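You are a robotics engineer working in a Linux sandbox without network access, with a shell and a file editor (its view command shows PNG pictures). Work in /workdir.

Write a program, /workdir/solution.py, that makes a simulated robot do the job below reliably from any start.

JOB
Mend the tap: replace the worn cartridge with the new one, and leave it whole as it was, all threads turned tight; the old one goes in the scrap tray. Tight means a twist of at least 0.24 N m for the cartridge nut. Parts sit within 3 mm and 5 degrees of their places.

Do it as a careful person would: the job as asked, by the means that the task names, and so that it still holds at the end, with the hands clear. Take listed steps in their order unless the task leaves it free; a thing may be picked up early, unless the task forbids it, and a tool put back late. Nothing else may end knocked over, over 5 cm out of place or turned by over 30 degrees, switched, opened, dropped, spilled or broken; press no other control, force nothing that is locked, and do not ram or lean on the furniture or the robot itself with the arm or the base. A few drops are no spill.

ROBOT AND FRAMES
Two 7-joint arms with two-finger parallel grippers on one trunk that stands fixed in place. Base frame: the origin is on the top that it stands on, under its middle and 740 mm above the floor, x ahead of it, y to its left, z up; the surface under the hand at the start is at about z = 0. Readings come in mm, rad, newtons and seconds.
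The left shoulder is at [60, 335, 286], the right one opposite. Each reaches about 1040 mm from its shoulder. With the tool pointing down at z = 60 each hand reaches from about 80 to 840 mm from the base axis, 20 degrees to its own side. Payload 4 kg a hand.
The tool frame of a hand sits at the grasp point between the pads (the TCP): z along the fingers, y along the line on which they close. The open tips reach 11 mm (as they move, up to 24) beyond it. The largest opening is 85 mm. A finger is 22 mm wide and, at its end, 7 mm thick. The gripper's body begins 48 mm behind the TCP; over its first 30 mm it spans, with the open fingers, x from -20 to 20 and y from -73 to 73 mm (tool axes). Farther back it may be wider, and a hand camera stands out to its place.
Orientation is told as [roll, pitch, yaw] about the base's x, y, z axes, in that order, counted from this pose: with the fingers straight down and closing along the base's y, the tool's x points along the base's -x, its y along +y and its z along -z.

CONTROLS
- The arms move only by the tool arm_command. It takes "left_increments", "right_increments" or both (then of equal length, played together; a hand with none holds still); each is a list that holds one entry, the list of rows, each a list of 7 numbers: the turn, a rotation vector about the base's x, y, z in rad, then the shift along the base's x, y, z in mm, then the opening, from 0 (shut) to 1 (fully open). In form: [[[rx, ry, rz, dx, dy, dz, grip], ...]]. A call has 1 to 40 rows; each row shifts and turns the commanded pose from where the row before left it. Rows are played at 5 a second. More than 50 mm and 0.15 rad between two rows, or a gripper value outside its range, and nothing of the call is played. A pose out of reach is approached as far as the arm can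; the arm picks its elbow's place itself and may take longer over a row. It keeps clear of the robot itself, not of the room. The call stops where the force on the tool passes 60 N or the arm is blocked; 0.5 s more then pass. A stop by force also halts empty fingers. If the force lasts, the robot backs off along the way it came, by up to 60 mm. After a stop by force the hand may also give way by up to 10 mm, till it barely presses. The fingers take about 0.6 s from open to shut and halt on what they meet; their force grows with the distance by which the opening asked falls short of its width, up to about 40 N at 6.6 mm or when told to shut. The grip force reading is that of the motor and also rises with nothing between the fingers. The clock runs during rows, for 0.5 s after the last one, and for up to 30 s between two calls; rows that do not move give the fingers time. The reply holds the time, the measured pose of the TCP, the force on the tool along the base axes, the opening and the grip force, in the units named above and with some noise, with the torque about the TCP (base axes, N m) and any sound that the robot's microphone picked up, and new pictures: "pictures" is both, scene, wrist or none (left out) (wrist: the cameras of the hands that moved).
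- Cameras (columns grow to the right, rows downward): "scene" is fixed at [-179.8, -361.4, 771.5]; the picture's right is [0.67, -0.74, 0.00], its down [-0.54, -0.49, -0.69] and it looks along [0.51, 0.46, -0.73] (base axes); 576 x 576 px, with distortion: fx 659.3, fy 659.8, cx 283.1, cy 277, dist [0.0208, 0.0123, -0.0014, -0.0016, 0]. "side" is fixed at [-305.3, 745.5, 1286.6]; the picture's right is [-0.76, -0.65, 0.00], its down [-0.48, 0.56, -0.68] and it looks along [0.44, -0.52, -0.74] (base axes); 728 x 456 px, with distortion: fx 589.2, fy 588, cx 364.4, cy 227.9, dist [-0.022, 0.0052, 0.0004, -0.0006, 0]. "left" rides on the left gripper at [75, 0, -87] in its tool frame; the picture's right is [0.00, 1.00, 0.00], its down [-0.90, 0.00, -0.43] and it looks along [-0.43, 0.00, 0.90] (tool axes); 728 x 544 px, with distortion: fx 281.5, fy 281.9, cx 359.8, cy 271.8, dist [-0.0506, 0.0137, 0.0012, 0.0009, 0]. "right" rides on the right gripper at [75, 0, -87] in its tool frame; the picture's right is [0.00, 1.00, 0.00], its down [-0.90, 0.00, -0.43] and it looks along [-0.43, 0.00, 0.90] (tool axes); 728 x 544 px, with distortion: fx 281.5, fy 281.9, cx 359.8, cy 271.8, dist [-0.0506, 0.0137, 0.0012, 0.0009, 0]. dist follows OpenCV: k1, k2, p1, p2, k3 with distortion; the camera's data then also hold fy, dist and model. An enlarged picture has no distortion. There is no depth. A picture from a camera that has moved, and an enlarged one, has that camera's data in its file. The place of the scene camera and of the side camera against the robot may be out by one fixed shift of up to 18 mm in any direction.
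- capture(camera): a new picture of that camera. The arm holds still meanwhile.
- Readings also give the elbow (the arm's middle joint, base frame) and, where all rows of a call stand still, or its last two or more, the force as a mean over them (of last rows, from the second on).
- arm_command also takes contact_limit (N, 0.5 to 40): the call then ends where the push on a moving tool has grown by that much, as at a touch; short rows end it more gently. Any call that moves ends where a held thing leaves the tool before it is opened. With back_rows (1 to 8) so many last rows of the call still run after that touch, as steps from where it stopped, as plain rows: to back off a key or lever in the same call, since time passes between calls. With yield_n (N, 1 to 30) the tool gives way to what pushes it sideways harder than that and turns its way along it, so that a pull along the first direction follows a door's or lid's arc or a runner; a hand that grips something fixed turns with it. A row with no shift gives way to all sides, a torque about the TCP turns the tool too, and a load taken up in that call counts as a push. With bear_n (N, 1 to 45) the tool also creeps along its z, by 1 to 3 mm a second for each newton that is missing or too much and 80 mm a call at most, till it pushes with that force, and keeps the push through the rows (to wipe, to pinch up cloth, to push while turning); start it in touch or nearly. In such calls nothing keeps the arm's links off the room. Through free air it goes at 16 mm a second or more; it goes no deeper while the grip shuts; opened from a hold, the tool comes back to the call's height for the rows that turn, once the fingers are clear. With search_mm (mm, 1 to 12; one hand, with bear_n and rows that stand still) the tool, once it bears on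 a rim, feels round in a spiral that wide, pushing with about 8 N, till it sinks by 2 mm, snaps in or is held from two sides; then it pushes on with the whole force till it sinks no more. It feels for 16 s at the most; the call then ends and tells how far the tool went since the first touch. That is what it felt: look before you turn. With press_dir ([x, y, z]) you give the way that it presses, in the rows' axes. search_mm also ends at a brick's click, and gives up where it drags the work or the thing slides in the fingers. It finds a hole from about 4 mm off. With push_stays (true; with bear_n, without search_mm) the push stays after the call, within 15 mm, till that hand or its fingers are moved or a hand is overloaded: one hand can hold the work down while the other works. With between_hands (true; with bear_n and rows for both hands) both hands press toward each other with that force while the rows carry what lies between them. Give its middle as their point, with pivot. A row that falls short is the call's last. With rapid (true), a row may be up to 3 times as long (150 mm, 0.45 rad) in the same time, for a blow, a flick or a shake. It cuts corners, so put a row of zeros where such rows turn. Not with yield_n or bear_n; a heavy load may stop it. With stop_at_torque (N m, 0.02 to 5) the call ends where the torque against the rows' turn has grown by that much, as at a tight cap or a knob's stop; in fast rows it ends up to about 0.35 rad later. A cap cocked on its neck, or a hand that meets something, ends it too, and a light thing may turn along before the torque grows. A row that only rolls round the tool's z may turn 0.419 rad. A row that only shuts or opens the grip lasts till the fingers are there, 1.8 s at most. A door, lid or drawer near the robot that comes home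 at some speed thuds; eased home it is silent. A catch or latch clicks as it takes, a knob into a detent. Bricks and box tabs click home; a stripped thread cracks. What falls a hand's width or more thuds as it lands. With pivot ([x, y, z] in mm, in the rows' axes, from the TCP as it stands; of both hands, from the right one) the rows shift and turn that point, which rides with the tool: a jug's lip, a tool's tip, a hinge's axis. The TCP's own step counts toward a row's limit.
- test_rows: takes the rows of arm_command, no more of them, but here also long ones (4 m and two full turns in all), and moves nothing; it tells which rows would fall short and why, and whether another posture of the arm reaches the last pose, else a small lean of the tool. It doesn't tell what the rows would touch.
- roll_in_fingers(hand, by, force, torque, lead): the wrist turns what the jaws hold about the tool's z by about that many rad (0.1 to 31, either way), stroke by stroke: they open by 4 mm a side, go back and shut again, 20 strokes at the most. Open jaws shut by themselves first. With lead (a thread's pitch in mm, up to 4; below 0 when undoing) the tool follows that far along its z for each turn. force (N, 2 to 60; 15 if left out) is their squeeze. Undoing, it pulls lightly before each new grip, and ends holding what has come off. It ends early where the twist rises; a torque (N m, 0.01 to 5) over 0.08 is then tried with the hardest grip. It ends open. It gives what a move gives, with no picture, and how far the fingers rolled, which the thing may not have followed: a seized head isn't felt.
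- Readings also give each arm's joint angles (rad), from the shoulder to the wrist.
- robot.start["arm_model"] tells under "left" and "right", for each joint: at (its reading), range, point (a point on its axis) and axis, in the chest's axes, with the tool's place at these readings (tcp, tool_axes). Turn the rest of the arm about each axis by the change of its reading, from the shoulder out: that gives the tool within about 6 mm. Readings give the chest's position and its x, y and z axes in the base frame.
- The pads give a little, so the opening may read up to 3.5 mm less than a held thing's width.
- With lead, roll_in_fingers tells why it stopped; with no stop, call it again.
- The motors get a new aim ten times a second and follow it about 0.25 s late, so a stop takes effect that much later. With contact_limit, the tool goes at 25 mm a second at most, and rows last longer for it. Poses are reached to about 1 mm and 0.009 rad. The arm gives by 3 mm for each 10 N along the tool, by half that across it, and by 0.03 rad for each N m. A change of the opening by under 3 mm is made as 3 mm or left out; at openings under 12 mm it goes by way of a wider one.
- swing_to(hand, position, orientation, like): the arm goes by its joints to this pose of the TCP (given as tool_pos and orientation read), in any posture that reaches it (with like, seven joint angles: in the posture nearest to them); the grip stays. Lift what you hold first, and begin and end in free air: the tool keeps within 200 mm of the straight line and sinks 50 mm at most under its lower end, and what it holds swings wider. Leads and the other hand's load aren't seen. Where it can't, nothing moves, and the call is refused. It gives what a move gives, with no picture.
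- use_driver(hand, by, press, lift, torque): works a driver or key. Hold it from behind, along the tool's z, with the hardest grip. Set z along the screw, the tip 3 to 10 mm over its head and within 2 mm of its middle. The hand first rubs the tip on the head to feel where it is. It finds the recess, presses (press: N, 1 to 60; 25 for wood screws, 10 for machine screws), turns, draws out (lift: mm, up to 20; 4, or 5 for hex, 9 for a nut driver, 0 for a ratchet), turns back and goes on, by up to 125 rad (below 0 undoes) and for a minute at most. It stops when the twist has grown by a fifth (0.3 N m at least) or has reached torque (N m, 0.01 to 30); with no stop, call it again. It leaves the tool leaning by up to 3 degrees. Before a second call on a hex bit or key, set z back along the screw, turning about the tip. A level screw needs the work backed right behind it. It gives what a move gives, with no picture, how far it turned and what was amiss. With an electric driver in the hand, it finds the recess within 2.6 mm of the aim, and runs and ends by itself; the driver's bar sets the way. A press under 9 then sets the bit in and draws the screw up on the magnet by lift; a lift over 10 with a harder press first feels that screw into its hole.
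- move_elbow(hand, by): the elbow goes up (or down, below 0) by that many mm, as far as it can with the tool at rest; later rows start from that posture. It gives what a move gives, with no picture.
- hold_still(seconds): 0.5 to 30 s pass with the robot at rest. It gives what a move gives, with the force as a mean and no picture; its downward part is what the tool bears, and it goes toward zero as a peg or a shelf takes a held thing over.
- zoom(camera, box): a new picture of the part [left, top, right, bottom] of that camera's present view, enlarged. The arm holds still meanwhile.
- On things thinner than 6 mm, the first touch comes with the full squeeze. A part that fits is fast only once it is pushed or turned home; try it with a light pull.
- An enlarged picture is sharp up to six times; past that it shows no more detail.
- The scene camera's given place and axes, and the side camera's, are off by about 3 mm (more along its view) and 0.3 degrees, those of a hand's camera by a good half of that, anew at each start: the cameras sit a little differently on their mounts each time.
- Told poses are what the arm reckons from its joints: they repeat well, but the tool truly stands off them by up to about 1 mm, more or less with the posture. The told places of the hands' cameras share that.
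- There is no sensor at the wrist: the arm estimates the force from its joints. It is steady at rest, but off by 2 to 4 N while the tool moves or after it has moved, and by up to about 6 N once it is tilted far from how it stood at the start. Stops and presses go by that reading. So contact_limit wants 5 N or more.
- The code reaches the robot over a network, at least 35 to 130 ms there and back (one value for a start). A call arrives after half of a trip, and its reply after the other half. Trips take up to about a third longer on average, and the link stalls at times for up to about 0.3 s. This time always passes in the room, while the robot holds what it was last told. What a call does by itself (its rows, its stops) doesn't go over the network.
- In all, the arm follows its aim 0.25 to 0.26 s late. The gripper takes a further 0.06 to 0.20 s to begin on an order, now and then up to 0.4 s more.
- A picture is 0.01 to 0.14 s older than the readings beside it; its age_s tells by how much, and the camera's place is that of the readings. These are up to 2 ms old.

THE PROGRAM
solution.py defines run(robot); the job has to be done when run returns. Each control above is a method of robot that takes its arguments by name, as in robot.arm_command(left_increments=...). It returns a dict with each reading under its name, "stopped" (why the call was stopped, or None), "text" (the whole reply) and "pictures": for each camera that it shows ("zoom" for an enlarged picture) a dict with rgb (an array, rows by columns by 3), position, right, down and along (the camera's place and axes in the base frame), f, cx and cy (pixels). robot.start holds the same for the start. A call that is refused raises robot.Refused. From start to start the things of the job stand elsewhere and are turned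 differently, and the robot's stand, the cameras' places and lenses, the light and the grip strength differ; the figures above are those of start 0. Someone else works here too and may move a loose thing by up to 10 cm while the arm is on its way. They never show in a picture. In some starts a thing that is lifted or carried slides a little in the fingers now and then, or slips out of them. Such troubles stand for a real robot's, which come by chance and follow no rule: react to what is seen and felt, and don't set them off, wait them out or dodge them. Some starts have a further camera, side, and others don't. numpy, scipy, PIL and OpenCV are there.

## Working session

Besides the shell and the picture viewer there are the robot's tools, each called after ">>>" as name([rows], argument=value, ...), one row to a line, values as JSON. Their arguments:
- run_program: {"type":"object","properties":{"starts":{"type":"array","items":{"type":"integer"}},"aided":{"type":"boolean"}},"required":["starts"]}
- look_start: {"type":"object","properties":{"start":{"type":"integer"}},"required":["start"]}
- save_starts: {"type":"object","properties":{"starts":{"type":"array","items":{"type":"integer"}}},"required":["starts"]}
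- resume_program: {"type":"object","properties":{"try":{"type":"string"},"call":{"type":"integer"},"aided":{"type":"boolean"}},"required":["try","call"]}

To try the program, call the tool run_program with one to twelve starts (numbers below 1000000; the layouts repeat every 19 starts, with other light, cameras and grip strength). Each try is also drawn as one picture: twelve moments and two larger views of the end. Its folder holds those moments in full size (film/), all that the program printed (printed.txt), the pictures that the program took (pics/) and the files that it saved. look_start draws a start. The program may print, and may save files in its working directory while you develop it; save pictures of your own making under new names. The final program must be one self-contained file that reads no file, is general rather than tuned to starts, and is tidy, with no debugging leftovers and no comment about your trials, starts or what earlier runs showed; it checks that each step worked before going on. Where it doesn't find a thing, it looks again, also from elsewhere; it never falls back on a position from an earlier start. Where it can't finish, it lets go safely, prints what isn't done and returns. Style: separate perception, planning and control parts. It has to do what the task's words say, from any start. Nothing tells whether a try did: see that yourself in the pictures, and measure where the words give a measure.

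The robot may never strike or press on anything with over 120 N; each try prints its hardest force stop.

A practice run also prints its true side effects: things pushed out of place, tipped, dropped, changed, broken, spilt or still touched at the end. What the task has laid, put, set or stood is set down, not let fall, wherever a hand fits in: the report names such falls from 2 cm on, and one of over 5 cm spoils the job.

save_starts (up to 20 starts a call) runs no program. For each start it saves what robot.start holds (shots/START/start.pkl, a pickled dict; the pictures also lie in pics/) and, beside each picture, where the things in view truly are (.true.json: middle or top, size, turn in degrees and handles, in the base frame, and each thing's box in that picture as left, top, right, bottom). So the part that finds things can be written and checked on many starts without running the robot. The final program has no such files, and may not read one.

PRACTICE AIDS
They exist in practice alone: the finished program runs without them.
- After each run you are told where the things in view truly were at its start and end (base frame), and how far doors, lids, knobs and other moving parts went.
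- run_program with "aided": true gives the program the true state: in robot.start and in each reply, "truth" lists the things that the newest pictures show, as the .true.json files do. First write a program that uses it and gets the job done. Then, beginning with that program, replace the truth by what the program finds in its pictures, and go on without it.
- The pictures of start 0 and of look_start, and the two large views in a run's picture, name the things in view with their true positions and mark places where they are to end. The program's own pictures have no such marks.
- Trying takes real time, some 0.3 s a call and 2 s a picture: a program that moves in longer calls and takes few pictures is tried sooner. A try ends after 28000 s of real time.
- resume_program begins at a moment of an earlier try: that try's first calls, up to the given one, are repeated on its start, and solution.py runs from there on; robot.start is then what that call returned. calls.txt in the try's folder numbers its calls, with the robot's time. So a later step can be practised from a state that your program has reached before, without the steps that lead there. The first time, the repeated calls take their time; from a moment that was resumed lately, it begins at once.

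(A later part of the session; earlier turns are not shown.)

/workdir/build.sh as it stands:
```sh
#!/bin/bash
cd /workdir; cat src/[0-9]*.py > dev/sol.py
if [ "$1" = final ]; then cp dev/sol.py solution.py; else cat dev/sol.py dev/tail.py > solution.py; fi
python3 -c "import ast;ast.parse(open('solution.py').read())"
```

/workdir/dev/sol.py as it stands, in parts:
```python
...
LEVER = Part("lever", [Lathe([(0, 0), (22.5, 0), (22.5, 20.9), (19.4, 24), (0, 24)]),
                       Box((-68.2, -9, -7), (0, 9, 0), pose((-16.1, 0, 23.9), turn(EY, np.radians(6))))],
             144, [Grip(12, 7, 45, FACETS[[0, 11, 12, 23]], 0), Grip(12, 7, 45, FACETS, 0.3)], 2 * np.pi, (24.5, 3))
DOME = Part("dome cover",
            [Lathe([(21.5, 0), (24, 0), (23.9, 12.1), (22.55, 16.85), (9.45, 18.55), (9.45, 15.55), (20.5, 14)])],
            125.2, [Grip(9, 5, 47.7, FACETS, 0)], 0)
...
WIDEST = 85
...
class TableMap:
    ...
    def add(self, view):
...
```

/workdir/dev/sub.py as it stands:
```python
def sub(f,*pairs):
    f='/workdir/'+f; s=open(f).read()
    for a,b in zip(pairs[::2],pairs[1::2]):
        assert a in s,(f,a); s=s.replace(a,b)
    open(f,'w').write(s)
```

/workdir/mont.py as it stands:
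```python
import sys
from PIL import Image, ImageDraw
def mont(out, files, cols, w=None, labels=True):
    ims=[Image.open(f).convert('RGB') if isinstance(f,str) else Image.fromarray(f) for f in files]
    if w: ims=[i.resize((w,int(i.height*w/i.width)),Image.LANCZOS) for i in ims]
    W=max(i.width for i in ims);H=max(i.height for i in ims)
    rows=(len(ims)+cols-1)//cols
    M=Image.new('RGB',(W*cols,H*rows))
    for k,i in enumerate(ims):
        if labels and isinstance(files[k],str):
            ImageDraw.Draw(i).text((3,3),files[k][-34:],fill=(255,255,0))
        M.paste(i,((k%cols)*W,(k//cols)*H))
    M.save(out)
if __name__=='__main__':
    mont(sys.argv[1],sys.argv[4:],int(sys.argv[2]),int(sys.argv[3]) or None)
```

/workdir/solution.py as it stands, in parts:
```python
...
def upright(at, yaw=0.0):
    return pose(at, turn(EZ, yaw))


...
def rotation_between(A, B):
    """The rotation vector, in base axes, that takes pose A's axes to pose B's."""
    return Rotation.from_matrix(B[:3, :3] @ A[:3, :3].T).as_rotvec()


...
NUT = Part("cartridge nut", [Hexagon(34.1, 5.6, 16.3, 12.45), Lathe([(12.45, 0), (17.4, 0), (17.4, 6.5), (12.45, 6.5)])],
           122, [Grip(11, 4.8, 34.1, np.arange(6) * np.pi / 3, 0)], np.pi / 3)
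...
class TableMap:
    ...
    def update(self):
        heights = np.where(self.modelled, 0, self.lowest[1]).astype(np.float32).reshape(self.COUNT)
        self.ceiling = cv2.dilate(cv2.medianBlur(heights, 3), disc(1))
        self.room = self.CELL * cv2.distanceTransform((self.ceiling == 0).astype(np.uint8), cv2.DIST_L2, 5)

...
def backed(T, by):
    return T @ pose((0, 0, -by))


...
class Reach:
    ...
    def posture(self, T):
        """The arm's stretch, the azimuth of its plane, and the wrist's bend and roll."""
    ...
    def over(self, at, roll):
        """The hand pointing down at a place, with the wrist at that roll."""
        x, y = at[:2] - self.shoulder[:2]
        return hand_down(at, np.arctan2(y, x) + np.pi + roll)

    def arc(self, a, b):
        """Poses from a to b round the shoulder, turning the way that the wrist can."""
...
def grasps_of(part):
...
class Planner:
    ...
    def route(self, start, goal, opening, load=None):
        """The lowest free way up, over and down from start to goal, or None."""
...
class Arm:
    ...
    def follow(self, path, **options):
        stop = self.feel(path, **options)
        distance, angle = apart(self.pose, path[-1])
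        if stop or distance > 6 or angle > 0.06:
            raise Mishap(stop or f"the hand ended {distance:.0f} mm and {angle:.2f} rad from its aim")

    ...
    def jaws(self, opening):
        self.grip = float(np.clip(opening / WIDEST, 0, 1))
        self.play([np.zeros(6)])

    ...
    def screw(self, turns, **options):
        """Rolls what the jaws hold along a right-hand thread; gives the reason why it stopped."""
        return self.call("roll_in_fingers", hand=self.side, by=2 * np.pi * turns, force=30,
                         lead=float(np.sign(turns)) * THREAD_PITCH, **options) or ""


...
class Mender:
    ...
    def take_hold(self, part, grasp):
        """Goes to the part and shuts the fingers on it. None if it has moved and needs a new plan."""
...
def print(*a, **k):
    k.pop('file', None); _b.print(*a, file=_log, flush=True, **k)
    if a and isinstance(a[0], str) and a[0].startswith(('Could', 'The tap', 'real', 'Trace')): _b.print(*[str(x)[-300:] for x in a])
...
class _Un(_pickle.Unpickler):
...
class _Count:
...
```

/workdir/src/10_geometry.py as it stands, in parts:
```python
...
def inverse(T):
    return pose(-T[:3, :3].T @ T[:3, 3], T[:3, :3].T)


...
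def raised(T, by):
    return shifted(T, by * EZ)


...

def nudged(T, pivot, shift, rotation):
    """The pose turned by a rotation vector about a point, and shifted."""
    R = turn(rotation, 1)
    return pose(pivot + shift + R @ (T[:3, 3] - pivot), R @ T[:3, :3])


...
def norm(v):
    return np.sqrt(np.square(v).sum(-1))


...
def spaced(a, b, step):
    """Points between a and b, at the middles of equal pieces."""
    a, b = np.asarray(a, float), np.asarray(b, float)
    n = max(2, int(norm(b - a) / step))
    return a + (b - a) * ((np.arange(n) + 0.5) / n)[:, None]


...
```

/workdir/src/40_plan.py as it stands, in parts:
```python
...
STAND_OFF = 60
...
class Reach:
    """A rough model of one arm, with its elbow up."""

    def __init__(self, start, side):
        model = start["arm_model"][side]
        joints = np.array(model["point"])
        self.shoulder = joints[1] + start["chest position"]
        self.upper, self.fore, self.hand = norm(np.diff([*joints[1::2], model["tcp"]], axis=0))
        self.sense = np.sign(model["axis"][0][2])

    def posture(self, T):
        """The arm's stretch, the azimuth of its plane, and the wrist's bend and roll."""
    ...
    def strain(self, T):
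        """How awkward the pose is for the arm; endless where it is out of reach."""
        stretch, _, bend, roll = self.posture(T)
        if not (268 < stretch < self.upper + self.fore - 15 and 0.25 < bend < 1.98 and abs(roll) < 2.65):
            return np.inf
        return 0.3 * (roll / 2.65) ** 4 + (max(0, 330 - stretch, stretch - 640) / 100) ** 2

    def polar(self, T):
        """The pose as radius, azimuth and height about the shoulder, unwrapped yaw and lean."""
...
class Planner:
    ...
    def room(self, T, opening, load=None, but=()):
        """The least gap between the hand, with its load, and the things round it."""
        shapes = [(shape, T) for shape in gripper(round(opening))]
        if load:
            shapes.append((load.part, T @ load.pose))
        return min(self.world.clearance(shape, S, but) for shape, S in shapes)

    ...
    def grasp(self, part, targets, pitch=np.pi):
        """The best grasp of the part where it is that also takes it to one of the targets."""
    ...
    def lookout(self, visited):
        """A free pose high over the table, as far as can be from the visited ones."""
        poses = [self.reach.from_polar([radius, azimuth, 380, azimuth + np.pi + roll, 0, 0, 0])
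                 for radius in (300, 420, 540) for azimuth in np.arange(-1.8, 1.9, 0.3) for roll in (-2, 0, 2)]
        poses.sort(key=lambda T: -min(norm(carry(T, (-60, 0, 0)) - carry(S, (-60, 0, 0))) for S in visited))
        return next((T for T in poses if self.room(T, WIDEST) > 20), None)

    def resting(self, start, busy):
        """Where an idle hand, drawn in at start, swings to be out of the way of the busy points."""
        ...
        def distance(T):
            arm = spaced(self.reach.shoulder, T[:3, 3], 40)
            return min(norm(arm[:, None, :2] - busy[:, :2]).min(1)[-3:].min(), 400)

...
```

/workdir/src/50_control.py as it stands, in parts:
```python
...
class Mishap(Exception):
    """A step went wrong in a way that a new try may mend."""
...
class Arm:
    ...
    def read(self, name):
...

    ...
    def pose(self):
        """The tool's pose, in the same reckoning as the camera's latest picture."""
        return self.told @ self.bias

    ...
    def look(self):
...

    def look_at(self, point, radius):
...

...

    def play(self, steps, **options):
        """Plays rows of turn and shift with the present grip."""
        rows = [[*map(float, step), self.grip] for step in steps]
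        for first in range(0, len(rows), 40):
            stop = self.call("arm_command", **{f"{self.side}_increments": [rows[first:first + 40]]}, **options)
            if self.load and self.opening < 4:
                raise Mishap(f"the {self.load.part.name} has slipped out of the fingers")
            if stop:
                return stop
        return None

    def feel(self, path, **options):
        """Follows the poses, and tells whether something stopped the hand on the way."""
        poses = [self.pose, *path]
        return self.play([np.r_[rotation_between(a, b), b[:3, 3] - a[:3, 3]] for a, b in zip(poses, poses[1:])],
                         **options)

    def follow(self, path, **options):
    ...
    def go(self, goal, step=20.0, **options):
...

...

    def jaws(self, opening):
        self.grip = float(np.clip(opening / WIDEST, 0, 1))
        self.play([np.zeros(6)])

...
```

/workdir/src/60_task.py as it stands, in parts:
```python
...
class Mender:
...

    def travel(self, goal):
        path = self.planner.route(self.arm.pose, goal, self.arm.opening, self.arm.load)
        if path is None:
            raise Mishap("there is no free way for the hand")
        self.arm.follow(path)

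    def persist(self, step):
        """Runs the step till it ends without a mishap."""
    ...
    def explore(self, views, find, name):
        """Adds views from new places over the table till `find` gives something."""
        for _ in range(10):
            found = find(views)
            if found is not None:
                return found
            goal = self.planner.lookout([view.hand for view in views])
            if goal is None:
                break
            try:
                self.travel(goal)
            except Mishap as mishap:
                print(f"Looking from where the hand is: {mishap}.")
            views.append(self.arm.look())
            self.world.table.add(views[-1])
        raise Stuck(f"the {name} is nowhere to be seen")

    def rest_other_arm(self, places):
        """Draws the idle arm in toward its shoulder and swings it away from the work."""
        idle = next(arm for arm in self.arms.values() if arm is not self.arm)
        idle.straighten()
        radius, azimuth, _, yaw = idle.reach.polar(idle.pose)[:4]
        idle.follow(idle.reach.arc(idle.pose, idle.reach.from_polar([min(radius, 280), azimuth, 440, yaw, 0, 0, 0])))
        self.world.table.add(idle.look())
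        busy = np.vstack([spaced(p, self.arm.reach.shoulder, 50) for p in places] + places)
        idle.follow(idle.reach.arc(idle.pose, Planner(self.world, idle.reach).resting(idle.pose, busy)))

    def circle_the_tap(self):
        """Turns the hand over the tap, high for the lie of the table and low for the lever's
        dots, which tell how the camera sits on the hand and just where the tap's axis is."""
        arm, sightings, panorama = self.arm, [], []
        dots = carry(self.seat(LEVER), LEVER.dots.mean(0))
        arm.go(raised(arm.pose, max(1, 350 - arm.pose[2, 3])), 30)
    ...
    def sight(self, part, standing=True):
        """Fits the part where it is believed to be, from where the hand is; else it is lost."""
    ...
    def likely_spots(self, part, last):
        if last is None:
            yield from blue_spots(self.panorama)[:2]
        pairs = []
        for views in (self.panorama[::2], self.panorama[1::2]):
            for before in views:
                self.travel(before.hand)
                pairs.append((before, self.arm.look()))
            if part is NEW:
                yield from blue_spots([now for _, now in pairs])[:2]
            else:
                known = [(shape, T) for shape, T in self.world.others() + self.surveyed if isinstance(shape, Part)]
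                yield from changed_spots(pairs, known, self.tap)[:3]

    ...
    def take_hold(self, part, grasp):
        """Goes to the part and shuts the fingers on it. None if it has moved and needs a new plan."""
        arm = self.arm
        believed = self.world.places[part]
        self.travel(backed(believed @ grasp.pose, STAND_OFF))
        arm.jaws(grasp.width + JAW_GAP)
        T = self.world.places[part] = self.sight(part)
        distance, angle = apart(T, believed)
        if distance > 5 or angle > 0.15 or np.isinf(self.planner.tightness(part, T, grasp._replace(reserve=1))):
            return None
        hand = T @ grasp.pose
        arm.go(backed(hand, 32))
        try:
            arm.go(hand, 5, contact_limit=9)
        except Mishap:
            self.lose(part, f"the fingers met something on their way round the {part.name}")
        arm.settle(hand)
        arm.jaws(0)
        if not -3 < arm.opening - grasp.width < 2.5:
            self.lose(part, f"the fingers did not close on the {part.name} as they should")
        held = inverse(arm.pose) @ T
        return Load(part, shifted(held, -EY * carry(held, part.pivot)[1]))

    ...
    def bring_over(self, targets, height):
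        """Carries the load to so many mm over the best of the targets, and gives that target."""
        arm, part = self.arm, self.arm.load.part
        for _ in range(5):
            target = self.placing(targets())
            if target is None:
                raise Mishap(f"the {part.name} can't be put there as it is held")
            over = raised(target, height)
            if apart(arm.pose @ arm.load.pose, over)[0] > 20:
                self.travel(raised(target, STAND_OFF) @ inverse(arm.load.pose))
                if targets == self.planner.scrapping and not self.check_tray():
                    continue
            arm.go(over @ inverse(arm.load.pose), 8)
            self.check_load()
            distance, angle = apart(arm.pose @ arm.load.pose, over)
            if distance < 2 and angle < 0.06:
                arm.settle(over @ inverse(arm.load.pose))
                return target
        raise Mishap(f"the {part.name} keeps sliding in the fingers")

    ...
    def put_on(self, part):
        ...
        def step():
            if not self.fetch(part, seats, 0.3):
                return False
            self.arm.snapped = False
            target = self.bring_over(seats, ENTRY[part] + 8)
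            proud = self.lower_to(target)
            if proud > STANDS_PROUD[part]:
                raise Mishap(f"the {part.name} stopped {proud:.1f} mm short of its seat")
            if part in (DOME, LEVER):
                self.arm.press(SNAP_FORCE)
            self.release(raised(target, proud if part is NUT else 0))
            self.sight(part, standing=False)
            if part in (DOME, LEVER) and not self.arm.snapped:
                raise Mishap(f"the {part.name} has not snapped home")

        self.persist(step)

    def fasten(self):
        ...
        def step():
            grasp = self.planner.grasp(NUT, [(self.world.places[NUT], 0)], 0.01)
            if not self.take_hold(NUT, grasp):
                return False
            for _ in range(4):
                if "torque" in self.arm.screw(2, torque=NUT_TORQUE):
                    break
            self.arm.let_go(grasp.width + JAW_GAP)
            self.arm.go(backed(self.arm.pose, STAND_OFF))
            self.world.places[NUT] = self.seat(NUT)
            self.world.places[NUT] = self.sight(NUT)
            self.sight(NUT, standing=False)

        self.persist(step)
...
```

```bash
cd /workdir && cut -c1-250 runs/020_start1/log.txt | sed -n '/step 2 done/,$p'
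```

```text
== step 2 done (take off the dome cover) call 73 t=108
  grasp ('NUT', ('w34 p0 c0.0', '(319.96 120.03 151.37|y-120.3 t0.0)')) [0.3s]
    t112 r arm_ {} (319.87 119.62 212.00|y-119.9 t0.0) w64.3 F[-1.7 -1.6 -0.8] q[ 1.05  0.57  0.01  1.39 -0.    1.19  0.01]  
    t113 r arm_ {} (320.37 120.22 212.00|y-119.9 t0.0) w50.6 F[-1.8 -1.6 -0.1] q[ 1.05  0.57  0.01  1.38 -0.    1.19  0.01]  
  #10 standing NUT (320.03 120.14 122.00|y59.9 t0.0) s=0.87  [0.2s]
    t114 r arm_ {} (320.23 119.66 183.33|y-120.3 t0.0) w50.6 F[-2.6 -2.   1. ] q[ 1.04  0.6   0.01  1.44 -0.01  1.1   0.01]  
    t116 r arm_ {'contact_limit': 9} (320.13 120.26 150.43|y-120.3 t0.0) w50.6 F[-2.  -0.8  0.3] q[ 1.04  0.64  0.    1.48 -0.01  1.02  0.  ]  
    t117 r arm_ {} (319.83 120.77 151.63|y-119.9 t0.4) w50.6 F[-1.1 -0.4 -0.1] q[1.05 0.64 0.   1.47 0.   1.03 0.  ]  
    t118 r arm_ {} (320.43 119.36 151.63|y-119.9 t0.0) w50.6 F[-0.8 -1.2 -0.5] q[ 1.04  0.64  0.    1.48 -0.    1.02  0.01]  
    t119 r arm_ {} (320.03 119.66 151.83|y-119.9 t0.2) w33.9 F[-2.8 -0.4  0. ] q[ 1.04  0.64 -0.    1.48 -0.01  1.02  0.01]  
    t196 r roll {'by': -30.787608005179976, 'force': 30, 'lead': -1.0} (319.77 119.18 153.73|y79.8 t0.2) w51.2 F[-0.3 -1.2 -0.1] q[ 0.53  0.87 -1.01  1.45  0.76  1.24  2.91]  ['fingers rolled: -16.057', 'strokes: 6']
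    t215 r roll {'by': -30.787608005179976, 'force': 30, 'lead': -1.0} (320.27 120.28 159.03|y79.8 t0.2) w33.9 F[-1.9 -1.7 -1.6] q[ 0.52  0.87 -1.03  1.44  0.77  1.26  2.91] it has come off its thread and is still held ['fingers rolled: -3.142', 'str
    t218 r arm_ {} (320.07 119.78 219.33|y79.8 t0.2) w33.9 F[-0.9  0.7 -2. ] q[ 0.52  0.81 -1.07  1.35  0.7   1.39  2.96]  
  #11 held NUT (320.77 120.60 188.59|y-160.2 t0.0) s=0.70 moved [-0.92 -0.03  0.28] [ 0.01 -0.05 -0.3 ] [0.3s]
    t220 r arm_ {} (358.34 90.98 218.20|y102.3 t0.5) w33.9 F[-1.1 -0.4 -0.8] q[ 0.43  1.36 -2.02  1.37  1.45  2.05  3.06]  ['right hand out of reach, approached as far as the arm can: row 5 (row 5: joint 6, 7 at its end (1 is at the shoulder); short 
Trying again: the hand ended 310 mm and 2.40 rad from its aim.
    t221 r arm_ {} (357.14 90.58 230.00|y102.3 t0.6) w33.9 F[-1.3 -2.2 -0.8] q[ 0.43  1.34 -2.02  1.35  1.43  2.06  3.06]  
    t223 r arm_ {} (357.14 90.48 229.60|y102.3 t0.5) w33.9 F[-1.1 -2.2 -0.9] q[ 0.43  1.34 -2.02  1.35  1.43  2.06  3.06]  ['right hand out of reach, approached as far as the arm can: row 2 (row 2: joint 6, 7 at its end (1 is at the shoulder); short 
Letting go where it is: the hand ended 315 mm and 2.40 rad from its aim.
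    t231 r arm_ {'contact_limit': 7} (356.24 91.68 124.60|y102.3 t0.5) w33.9 F[ 0.5 -0.6  0.7] q[ 0.35  1.39 -1.75  1.5   1.4   1.76  3.04] stopped in row 38 (right hand): the force on the tool changed by as much as was asked; the commanded 
    t232 r arm_ {} (356.74 90.08 124.71|y102.3 t0.6) w41.9 F[-0.1 -1.6 -0.9] q[ 0.35  1.39 -1.75  1.51  1.4   1.76  3.04]  
    t233 r arm_ {} (356.24 89.88 185.10|y102.3 t0.5) w41.9 F[-0.1 -0.8 -1.2] q[ 0.37  1.32 -1.84  1.43  1.36  1.87  3.06]  
    t234 r arm_ {} (356.24 89.98 185.00|y102.3 t0.5) w85.0 F[ 0.  -0.9 -1.2] q[ 0.37  1.32 -1.84  1.43  1.36  1.87  3.06]  
    t236 r arm_ {} (354.94 89.68 243.00|y102.2 t0.5) w85.0 F[-0.4 -2.2 -0.2] q[ 0.43  1.31 -2.01  1.33  1.4   2.05  3.07]  ['right hand out of reach, approached as far as the arm can: row 3 (row 3: joint 6, 7 at its end (1 is at the shoulder); short 
    t236 r arm_ {} (354.94 89.68 243.00|y102.2 t0.5) w84.8 F[-0.3 -2.3 -0.3] q[ 0.43  1.31 -2.01  1.33  1.4   2.05  3.07]  
Trying again: the hand ended 98 mm and 1.47 rad from its aim.
    t237 r arm_ {} (354.94 89.68 242.90|y102.2 t0.5) w84.8 F[-0.4 -2.3 -0.1] q[ 0.43  1.31 -2.01  1.33  1.4   2.05  3.07]  
    t238 r arm_ {} (352.74 88.97 259.11|y101.7 t1.1) w84.8 F[-1.   0.2 -1.2] q[ 0.43  1.27 -2.02  1.32  1.39  2.06  3.06]  
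    t239 r arm_ {} (352.84 88.97 258.71|y101.7 t1.0) w84.8 F[-0.9  0.2 -1.4] q[ 0.43  1.28 -2.02  1.32  1.39  2.06  3.06]  
    t240 r arm_ {} (352.84 88.97 258.81|y101.7 t1.0) w84.8 F[-1.   0.3 -1.3] q[ 0.43  1.28 -2.02  1.32  1.39  2.06  3.06]  ['right hand out of reach, approached as far as the arm can: row 1 (row 1: joint 6, 7 at its end (1 is at the shoulder); short 
Trying again: the hand ended 83 mm and 1.47 rad from its aim.
    t241 r arm_ {} (352.84 88.97 258.81|y101.7 t1.0) w84.8 F[-1.2  0.2 -1.4] q[ 0.43  1.28 -2.02  1.32  1.39  2.06  3.06]  
    t241 r arm_ {} (352.64 89.07 259.81|y101.7 t1.0) w84.8 F[-1.3  0.5 -1.2] q[ 0.43  1.27 -2.02  1.31  1.39  2.06  3.06]  
    t242 r arm_ {} (352.74 88.97 259.71|y101.7 t1.0) w84.8 F[-1.4  0.5 -1.3] q[ 0.43  1.27 -2.02  1.31  1.39  2.06  3.06]  
    t243 r arm_ {} (351.14 88.17 271.21|y101.2 t1.1) w84.8 F[-0.9 -1.   0.1] q[ 0.43  1.24 -2.    1.3   1.35  2.05  3.06]  ['right hand out of reach, approached as far as the arm can: row 1 (row 1: joint 6, 7 at its end (1 is at the shoulder); short 
Trying again: the hand ended 72 mm and 1.46 rad from its aim.
    t244 r arm_ {} (351.14 88.27 270.91|y101.2 t1.1) w84.8 F[-0.9 -0.9  0.2] q[ 0.43  1.24 -2.    1.3   1.35  2.05  3.06]  
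    t244 r arm_ {} (351.04 88.07 272.01|y101.2 t1.1) w84.8 F[-1.3 -1.3 -0.4] q[ 0.43  1.24 -2.    1.3   1.35  2.05  3.06]  
    t245 r arm_ {} (351.04 88.07 272.01|y101.2 t1.1) w84.8 F[-1.4 -1.  -0.4] q[ 0.43  1.24 -2.    1.3   1.35  2.05  3.06]  
    t246 r arm_ {} (349.24 88.16 281.31|y101.2 t1.5) w84.8 F[ 0.5 -2.5 -1.2] q[ 0.43  1.22 -2.    1.29  1.35  2.06  3.06]  ['right hand out of reach, approached as far as the arm can: row 1 (row 1: joint 6, 7 at its end (1 is at the shoulder); short 
Trying again: the hand ended 63 mm and 1.46 rad from its aim.
    t247 r arm_ {} (349.34 88.06 281.21|y101.2 t1.5) w84.8 F[ 0.5 -2.6 -1.2] q[ 0.43  1.22 -2.    1.29  1.35  2.06  3.06]  
    t248 r arm_ {} (349.24 88.26 282.31|y101.2 t1.5) w84.8 F[ 0.  -2.5 -1.5] q[ 0.43  1.22 -2.    1.29  1.34  2.06  3.06]  
    t248 r arm_ {} (349.24 88.26 282.21|y101.2 t1.5) w84.8 F[ 0.1 -2.6 -1.4] q[ 0.43  1.22 -2.    1.29  1.34  2.06  3.06]  
    t249 r arm_ {} (348.34 87.26 293.61|y100.6 t1.5) w84.8 F[-0.8  0.  -0.6] q[ 0.43  1.19 -1.99  1.26  1.32  2.05  3.07]  ['right hand out of reach, approached as far as the arm can: row 1 (row 1: joint 6, 7 at its end (1 is at the shoulder); short 
Trying again: the hand ended 54 mm and 1.45 rad from its aim.
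    t250 r arm_ {} (348.14 87.36 293.51|y100.7 t1.5) w84.8 F[-0.6  0.  -0.7] q[ 0.43  1.19 -1.99  1.26  1.32  2.05  3.07]  
    t251 r arm_ {} (347.14 87.06 294.61|y100.7 t1.5) w85.0 F[-1.8 -0.3 -0.9] q[ 0.43  1.19 -1.99  1.26  1.32  2.05  3.06]  
    t251 r arm_ {} (347.24 87.06 294.41|y100.7 t1.5) w85.0 F[-1.7 -0.3 -0.9] q[ 0.43  1.19 -1.99  1.26  1.32  2.05  3.06]  
    t252 r arm_ {} (346.24 86.66 302.51|y100.3 t1.8) w84.8 F[-1.8 -2.1  0.7] q[ 0.43  1.17 -1.99  1.26  1.31  2.05  3.06]  ['right hand out of reach, approached as far as the arm can: row 1 (row 1: joint 6, 7 at its end (1 is at the shoulder); short 
Trying again: the hand ended 48 mm and 1.44 rad from its aim.
    t253 r arm_ {} (346.04 86.66 302.81|y100.4 t2.0) w85.0 F[-1.7 -1.9  0.6] q[ 0.43  1.17 -1.99  1.26  1.31  2.05  3.06]  
    t254 r arm_ {} (345.94 86.66 303.91|y100.4 t2.0) w84.8 F[-1.2 -1.8  0.2] q[ 0.43  1.17 -1.99  1.25  1.31  2.06  3.06]  
Could not unscrew the nut: it did not work in 7 tries.
Not done: unscrew the nut; put the worn cartridge in the scrap tray; put in the new cartridge; screw the nut tight; push on the dome cover; push on the lever.
    t254 r arm_ {} (346.04 86.66 303.91|y100.4 t2.0) w84.8 F[-1.4 -1.7  0.1] q[ 0.43  1.17 -1.99  1.25  1.31  2.06  3.06]  
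real 597s cpu 17s calls 89
```

```bash
cd /workdir && grep -o "row 5: the arm would[^']*" runs/020_start4/log.txt | head -2; ls shots/4/pics shots/3/pics; python3 mont.py m.png 3 500 runs/020_start4/map.png runs/019_start3/map.png runs/020_start1/map.png $(ls runs/020_start4/film/* | sed -n 3p) $(ls runs/019_start3/film/* | sed -n 6p) $(ls runs/020_start1/film/* | sed -n 3p)
```

```text
row 5: the arm would meet the other arm; short by 8.0 mm and 0.017 rad)
shots/3/pics:
000_left.json
000_left.png
000_left.true.json
000_right.json
000_right.png
000_right.true.json
000_scene.json
000_scene.png
000_scene.true.json
000_side.json
000_side.png
000_side.true.json

shots/4/pics:
000_left.json
000_left.png
000_left.true.json
000_right.json
000_right.png
000_right.true.json
000_scene.json
000_scene.png
000_scene.true.json
000_side.json
000_side.png
000_side.true.json
```

View /workdir/m.png

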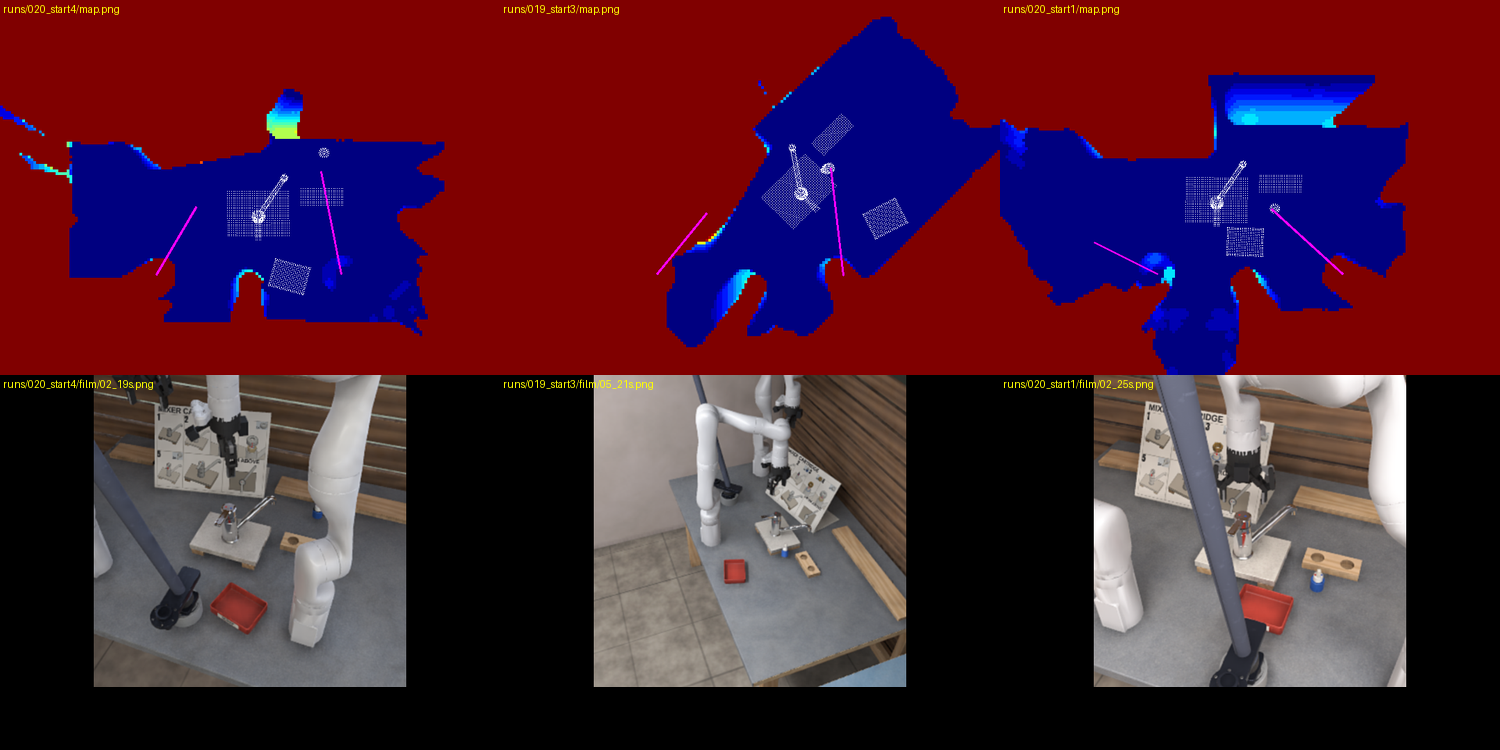

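```bash
cd /workdir && ./build.sh && cat >> solution.py <<'E'
def run(robot):
    robot = _ctx['robot'] = _Count(robot)
    m = Mender.__new__(Mender); m.__dict__.update(_Un(open('/workdir/runs/020_start1/state2.pkl','rb')).load())
    for a in m.arms.values(): a.reading = robot.start
    arm = m.arm
    try:
        def test(path):
            poses = [arm.pose, *path]
            rows = [[*map(float, np.r_[rotation_between(a, b), b[:3, 3] - a[:3, 3]]), 1.0] for a, b in zip(poses, poses[1:])]
            t0 = _time.time(); r = robot.test_rows(right_increments=[rows]); print('TEST', len(rows), '%.1fs' % (_time.time()-t0), {k: v for k, v in r.items()})
        T = m.world.places[NUT]
        gs = [g for g in grasps_of(NUT) if g.pitch == 0 or g.pitch < 0.01]
        g = min(gs, key=lambda g: abs(arm.reach.posture(T @ g.pose)[3] + 2.0))
        test(m.planner.route(arm.pose, backed(T @ g.pose, 60), 64) + [T @ g.pose])
        test(arm.reach.arc(arm.pose, arm.reach.over(np.array([150, 330, 200.]), 0)))
        test(arm.reach.arc(arm.pose, arm.reach.over(np.array([20, -60, 100.]), 0)))
        test(arm.reach.arc(arm.pose, arm.reach.over(np.array([900, 120, 300.]), 0)))
        load = m.take_hold(NUT, g)
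        print(arm.screw(-1.4))
        print(arm.screw(-1.0))
        arm.jaws(50); arm.follow(arm.reach.arc(arm.pose, arm.pose @ upright((0,0,0), -np.pi/3*round((2.0 - arm.reach.posture(arm.pose)[3])/(np.pi/3))))); arm.jaws(0)
        print(arm.screw(4, torque=0.5))
    except Exception: print('Traceback', _tb.format_exc())
E
```

```text
(no output)
```

>>> resume_program(try="020_start1", call=73)

```text
start 1: the program ran to its end; ended at 196 s after 16 calls; force stops 0; side effects: none; picture: runs/021_start1/film.png
truly, at the start (base frame, mm): new cartridge middle [299.0, -90.0, 34.0], turned -72.0 degrees; dome cover middle [320.0, 120.0, 134.0], turned -90.0 degrees; tap lever middle [289.0, 120.0, 160.0], turned -90.0 degrees; scrap top [179.0, 18.0, 4.0], turned -92.0 degrees; scrap tray middle [179.0, 18.0, 15.0], turned -92.0 degrees
truly, at the end (base frame, mm): new cartridge middle [299.0, -90.0, 34.0], turned -72.0 degrees; cartridge nut middle [320.0, 120.0, 133.0], turned 54.0 degrees; dome cover middle [520.0, -20.0, 9.0], turned -56.0 degrees; tap lever middle [134.0, 165.0, 16.0], turned -61.0 degrees; worn cartridge middle [320.0, 120.0, 121.0], turned -90.0 degrees; scrap top [179.0, 18.0, 4.0], turned -92.0 degrees; scrap tray middle [179.0, 18.0, 15.0], turned -92.0 degrees; leaflet middle [585.0, 349.0, 133.0], turned -90.0 degrees
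Traceback ^^^^^^^^^^^^^^^^^^^^^^^^^^^^^^^^^^^^^^^^^^^^^^^^^^^^^^^^^^^^^^^^^^^^^^^^^^^^^^^^^^^^^^^^^^^^^^^^^^^^
  File "solution.py", line 1326, in follow
    raise Mishap(stop or f"the hand ended {distance:.0f} mm and {angle:.2f} rad from its aim")
devsol.Mishap: the hand ended 1 mm and 1.48 rad from its aim
```

```bash
cd /workdir && cut -c1-700 runs/021_start1/log.txt | head -24; cat runs/021_start1/calls.txt | tail -8
```

```text
TEST 28 0.4s {'stopped': None, 'text': 'every row is in reach', 'every row is in reach': '', 'pictures': {}}
TEST 16 1.2s {'stopped': None, 'text': 'right hand would fall short: row 16 (row 16: the arm would meet the other arm; short by 35.0 mm and 0.017 rad; no clear posture reaches the last pose from here)', 'right hand would fall short': 'row 16 (row 16: the arm would meet the other arm; short by 35.0 mm and 0.017 rad; no clear posture reaches the last pose from here)', 'pictures': {}}
TEST 18 1.1s {'stopped': None, 'text': "right hand would fall short: row 15, 16, 17, 18 (row 15: the arm would meet the robot's body; short by 6.0 mm and 0.0 rad; no clear posture reaches the last pose from here; it does with the tool turned by [-0.035, 0.262, 0.0] rad about the base axes)", 'right hand would fall short': "row 15, 16, 17, 18 (row 15: the arm would meet the robot's body; short by 6.0 mm and 0.0 rad; no clear posture reaches the last pose from here; it does with the tool turned by [-0.035, 0.262, 0.0] rad about the base axes)", 'pictures': {}}
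TEST 13 0.7s {'stopped': None, 'text': 'right hand would fall short: row 6, 7, 8, 9, 10, 11, 12, 13 (row 6: joint 4 at its end (1 is at the shoulder); short by 31.0 mm and 0.087 rad; no clear posture reaches the last pose from here)', 'right hand would fall short': 'row 6, 7, 8, 9, 10, 11, 12, 13 (row 6: joint 4 at its end (1 is at the shoulder); short by 31.0 mm and 0.087 rad; no clear posture reaches the last pose from here)', 'pictures': {}}
    t115 r arm_ {} (319.72 119.52 211.30|y120.0 t0.0) w64.3 F[-2.2 -1.6 -0.9] q[ 1.35  0.6   0.53  1.4  -0.31  1.22 -1.84]  
    t116 r arm_ {} (319.82 119.52 211.30|y120.0 t0.0) w50.6 F[-2.4 -1.6 -0.7] q[ 1.35  0.6   0.53  1.4  -0.31  1.22 -1.84]  
  #1 standing NUT (319.90 120.38 122.00|y-0.1 t0.0) s=0.86  [0.2s]
    t117 r arm_ {} (319.32 120.43 182.93|y120.0 t0.0) w50.6 F[-0.3 -0.9  0.6] q[ 1.35  0.64  0.52  1.45 -0.33  1.15 -1.83]  
    t119 r arm_ {'contact_limit': 9} (320.62 120.33 152.23|y119.9 t0.0) w50.6 F[-0.1 -2.3 -1.1] q[ 1.34  0.67  0.5   1.49 -0.35  1.07 -1.81]  
    t120 r arm_ {} (319.42 120.03 150.73|y120.0 t0.3) w50.6 F[ 0.  -0.7  0.4] q[ 1.33  0.67  0.5   1.49 -0.35  1.07 -1.81]  
    t120 r arm_ {} (320.52 120.33 151.43|y120.0 t0.0) w50.6 F[-1.3  0.4 -0.3] q[ 1.34  0.67  0.5   1.49 -0.35  1.07 -1.81]  
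    t122 r arm_ {} (319.92 119.83 151.73|y120.0 t0.0) w33.9 F[-1.6 -1.6 -1.1] q[ 1.34  0.67  0.5   1.49 -0.35  1.07 -1.81]  
    t165 r roll {'by': -8.79645943005142, 'force': 30, 'lead': -1.0} (319.42 120.07 152.63|y-96.6 t0.5) w51.2 F[-1.1 -0.3 -0.4] q[ 0.91  0.65 -0.24  1.48  0.18  1.03  0.27]  ['fingers rolled: -8.796', 'strokes: 4']

    t193 r roll {'by': -6.283185307179586, 'force': 30, 'lead': -1.0} (320.28 120.13 153.83|y83.5 t0.7) w51.2 F[-0.5 -1.8  0.1] q[ 0.5   0.88 -1.04  1.46  0.77  1.24  2.97]  ['fingers rolled: -6.283', 'strokes: 3']

    t194 r arm_ {} (320.28 120.13 153.83|y83.5 t0.7) w51.2 F[-0.5 -1.7  0.2] q[ 0.5   0.88 -1.04  1.46  0.77  1.24  2.97]  
    t196 r arm_ {} (320.21 119.62 153.43|y108.5 t1.0) w51.2 F[-1.1 -1.4 -0.5] q[ 0.5   1.5  -2.    1.46  1.53  1.99  3.06]  ['right hand out of reach, approached as far as the arm can: row 4 (row 4: joint 7 at its end (1 is at the shoulder); short by 0.0 mm and 0.122 rad)']
Traceback Traceback (most recent call last):
  File "solution.py", line 1978, in run
    arm.jaws(50); arm.follow(arm.reach.arc(arm.pose, arm.pose @ upright((0,0,0), -np.pi/3*round((2.0 - arm.reach.posture(arm.pose)[3])/(np.pi/3))))); arm.jaws(0)
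                  ~~~~~~~~~~^^^^^^^^^^^^^^^^^^^^^^^^^^^^^^^^^^^^^^^^^^^^^^^^^^^^^^^^^^^^^^^^^^^^^^^^^^^^^^^^^^^^^^^^^^^^^^^^^^^^^^^^^^^^^^^^^^^^^^^^
  File "solution.py", line 1326, in follow
    raise Mishap(stop or f"the hand ended {distance:.0f} mm and {angle:.2f} rad from its aim")
82 119.0 s arm_command
83 119.8 s arm_command
84 120.5 s arm_command
85 121.7 s arm_command
86 164.8 s roll_in_fingers
87 193.1 s roll_in_fingers
88 193.9 s arm_command
89 195.7 s arm_command
```

```bash
cd /workdir && python3 - <<'E'
import sys; sys.path.insert(0,'dev')
from sub import sub
sub('src/40_plan.py', '''    """A rough model of one arm, with its elbow up."""
''', '''    """A rough model of one arm, with its elbow up. It keeps away from the ground-plan points
    in `other_arm` and from the `barred` poses, which it has turned out not to reach."""
''', """        self.sense = np.sign(model["axis"][0][2])
""", """        self.sense = np.sign(model["axis"][0][2])
        self.other_arm, self.barred = np.zeros((0, 2)), []
""", """            return np.inf
        return 0.3 * (roll""", """            return np.inf
        if np.any(norm(self.other_arm - T[:2, 3]) < 180) or any(alike(T, B, 12, 0.25) for B in self.barred):
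            return np.inf
        return 0.3 * (roll""",
"""        return next((T for T in poses if self.room(T, WIDEST) > 20), None)""",
"""        return next((T for T in poses if np.isfinite(self.reach.strain(T)) and self.room(T, WIDEST) > 20), None)""",
"""min(norm(arm[:, None, :2] - busy[:, :2]).min(1)[-3:].min(), 400)""", """min(norm(arm[-3:, None, :2] - busy[:, :2]).min(), 450)""")
sub('src/10_geometry.py', """def nudged(T,""", """def alike(A, B, distance, angle):
    return norm(B[:3, 3] - A[:3, 3]) < distance and norm(rotation_between(A, B)) < angle


def nudged(T,""")
sub('src/50_control.py', '''    def feel(self, path, **options):
        """Follows the poses, and tells whether something stopped the hand on the way."""
        poses = [self.pose, *path]
        return self.play([np.r_[rotation_between(a, b), b[:3, 3] - a[:3, 3]] for a, b in zip(poses, poses[1:])],
                         **options)
''', '''    def steps_along(self, path):
        return [np.r_[rotation_between(a, b), b[:3, 3] - a[:3, 3]] for a, b in zip([self.pose, *path], path)]

    def reaches(self, path):
        """Asks the robot, without moving, whether the arm would get through the poses."""
        rows = self.rows(self.steps_along(path[::-1 - len(path) // 41][::-1]))
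        try:
            return "fall short" not in self.robot.test_rows(**{f"{self.side}_increments": [rows]})["text"]
        except self.robot.Refused:
            return False

    def feel(self, path, **options):
        """Follows the poses, and tells whether something stopped the hand on the way."""
        return self.play(self.steps_along(path), **options)
''', '''    def play(self, steps, **options):
        """Plays rows of turn and shift with the present grip."""
        rows = [[*map(float, step), self.grip] for step in steps]
''', '''    def rows(self, steps):
        return [[*map(float, step), self.grip] for step in steps]

    def play(self, steps, **options):
        """Plays steps of turn and shift with the present grip."""
        rows = self.rows(steps)
''', '''    def jaws(self, opening):''', '''    def unwind(self):
        """In free air, turns a wrist that is near the end of its range back from there."""
        roll = self.reach.sense * self.read("joint angles")[6]
        if abs(roll) > 2.6:
            self.go(self.pose @ upright((0, 0, 0), 1.5 * np.sign(roll)))

    def jaws(self, opening):''')
sub('src/60_task.py', '''    def travel(self, goal):
        path = self.planner.route(self.arm.pose, goal, self.arm.opening, self.arm.load)
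        if path is None:
            raise Mishap("there is no free way for the hand")
        self.arm.follow(path)
''', '''    def travel(self, goal, *onward):
        """Takes the hand to the goal, if there is a way there and to the poses that come after it."""
        arm = self.arm
        arm.unwind()
        path = self.planner.route(arm.pose, goal, arm.opening, arm.load)
        if path is None or not arm.reaches([*path, *onward]):
            arm.reach.barred.append(goal)
            return False
        arm.follow(path)
        return True
''', '''            try:
                self.travel(goal)
            except Mishap as mishap:
                print(f"Looking from where the hand is: {mishap}.")
            views.append(self.arm.look())
            self.world.table.add(views[-1])
''', '''            if self.travel(goal):
                views.append(self.arm.look())
                self.world.table.add(views[-1])
''', '''        self.world.table.add(idle.look())
        busy = np.vstack([spaced(p, self.arm.reach.shoulder, 50) for p in places] + places)
        idle.follow(idle.reach.arc(idle.pose, Planner(self.world, idle.reach).resting(idle.pose, busy)))
''', '''        busy = np.vstack([spaced(p, self.arm.reach.shoulder, 50) for p in places] + places)
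        for _ in range(4):
            self.world.table.add(idle.look())
            path = idle.reach.arc(idle.pose, Planner(self.world, idle.reach).resting(idle.pose, busy))
            if idle.reaches(path):
                idle.follow(path)
        self.arm.reach.other_arm = np.linspace(idle.reach.shoulder[:2], idle.pose[:2, 3], 6)
''', '''                self.travel(before.hand)
                pairs.append((before, self.arm.look()))
''', '''                if self.travel(before.hand):
                    pairs.append((before, self.arm.look()))
''', '''            self.travel(goal)
            views.append(self.arm.look_at(spot, part.radius + 28))
''', '''            if self.travel(goal):
                views.append(self.arm.look_at(spot, part.radius + 28))
''', '''        self.travel(backed(believed @ grasp.pose, STAND_OFF))
''', '''        if not self.travel(backed(believed @ grasp.pose, STAND_OFF), believed @ grasp.pose):
            return None
''', '''                self.travel(raised(target, STAND_OFF) @ inverse(arm.load.pose))
                if targets''', '''                hand = target @ inverse(arm.load.pose)
                if not self.travel(backed(hand, STAND_OFF), hand):
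                    continue
                if targets''',
'''            self.sight(part, standing=False)
            if part in (DOME, LEVER) and not self.arm.snapped:
                raise Mishap(f"the {part.name} has not snapped home")

        self.persist(step)
''', '''            self.check_seated(part)
            if part in (DOME, LEVER) and not self.arm.snapped:
                raise Mishap(f"the {part.name} has not snapped home")

        self.persist(step)

    def check_seated(self, part):
        """Sees that the part sits in the tap as it is believed to."""
        T = self.sight(part, standing=False)
        if not alike(T, self.world.places[part], 2.5, np.radians(4)):
            self.world.places[part] = T
            raise Mishap(f"the {part.name} is not in its seat")
''', '''            self.sight(NUT, standing=False)
''', '''            self.check_seated(NUT)
''')
E
./build.sh
```

```text
(no output)
```

>>> run_program(starts=[4,1])

```text
start 4: the program ran to its end; ended at 305 s after 141 calls; force stops 0; side effects: none; picture: runs/022_start4/film.png
truly, at the start (base frame, mm): new cartridge middle [499.0, -266.0, 34.0], turned 74.0 degrees; dome cover middle [270.0, -30.0, 134.0], turned -90.0 degrees; tap lever middle [239.0, -30.0, 160.0], turned -90.0 degrees; scrap top [53.0, -142.0, 4.0], turned -105.0 degrees; leaflet middle [582.0, 164.0, 133.0], turned -79.0 degrees
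truly, at the end (base frame, mm): new cartridge middle [499.0, -266.0, 34.0], turned 74.0 degrees; cartridge nut middle [134.0, 311.0, 17.0], turned -96.0 degrees; dome cover middle [60.0, 112.0, 9.0], turned -44.0 degrees; tap lever middle [243.0, 155.0, 16.0], turned -61.0 degrees; worn cartridge middle [270.0, -31.0, 121.0], turned -90.0 degrees; scrap top [53.0, -142.0, 4.0], turned -105.0 degrees; scrap tray middle [53.0, -142.0, 15.0], turned -105.0 degrees; leaflet middle [582.0, 164.0, 133.0], turned -79.0 degrees
Could not unscrew the nut: there is no way to take hold of the cartridge nut.
real 659s cpu 29s calls 81

start 1: the program ran to its end; ended at 732 s after 371 calls; force stops 0; side effects: none; picture: runs/022_start1/film.png
truly, at the start (base frame, mm): new cartridge middle [299.0, -90.0, 34.0], turned -72.0 degrees; dome cover middle [320.0, 120.0, 134.0], turned -90.0 degrees; tap lever middle [289.0, 120.0, 160.0], turned -90.0 degrees; scrap top [179.0, 18.0, 4.0], turned -92.0 degrees; scrap tray middle [179.0, 18.0, 15.0], turned -92.0 degrees
truly, at the end (base frame, mm): new cartridge middle [320.0, 120.0, 121.0], turned -91.0 degrees; cartridge nut middle [320.0, 120.0, 130.0], turned -178.0 degrees; dome cover middle [320.0, 120.0, 136.0], turned -152.0 degrees; tap lever middle [133.0, 166.0, 16.0], turned -62.0 degrees; worn cartridge middle [179.0, 18.0, 38.0], turned -90.0 degrees; scrap top [179.0, 18.0, 4.0], turned -92.0 degrees; scrap tray middle [179.0, 18.0, 15.0], turned -92.0 degrees; leaflet middle [585.0, 349.0, 133.0], turned -90.0 degrees
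Could not push on the dome cover: it did not work in 7 tries.
real 1582s cpu 46s calls 260
```

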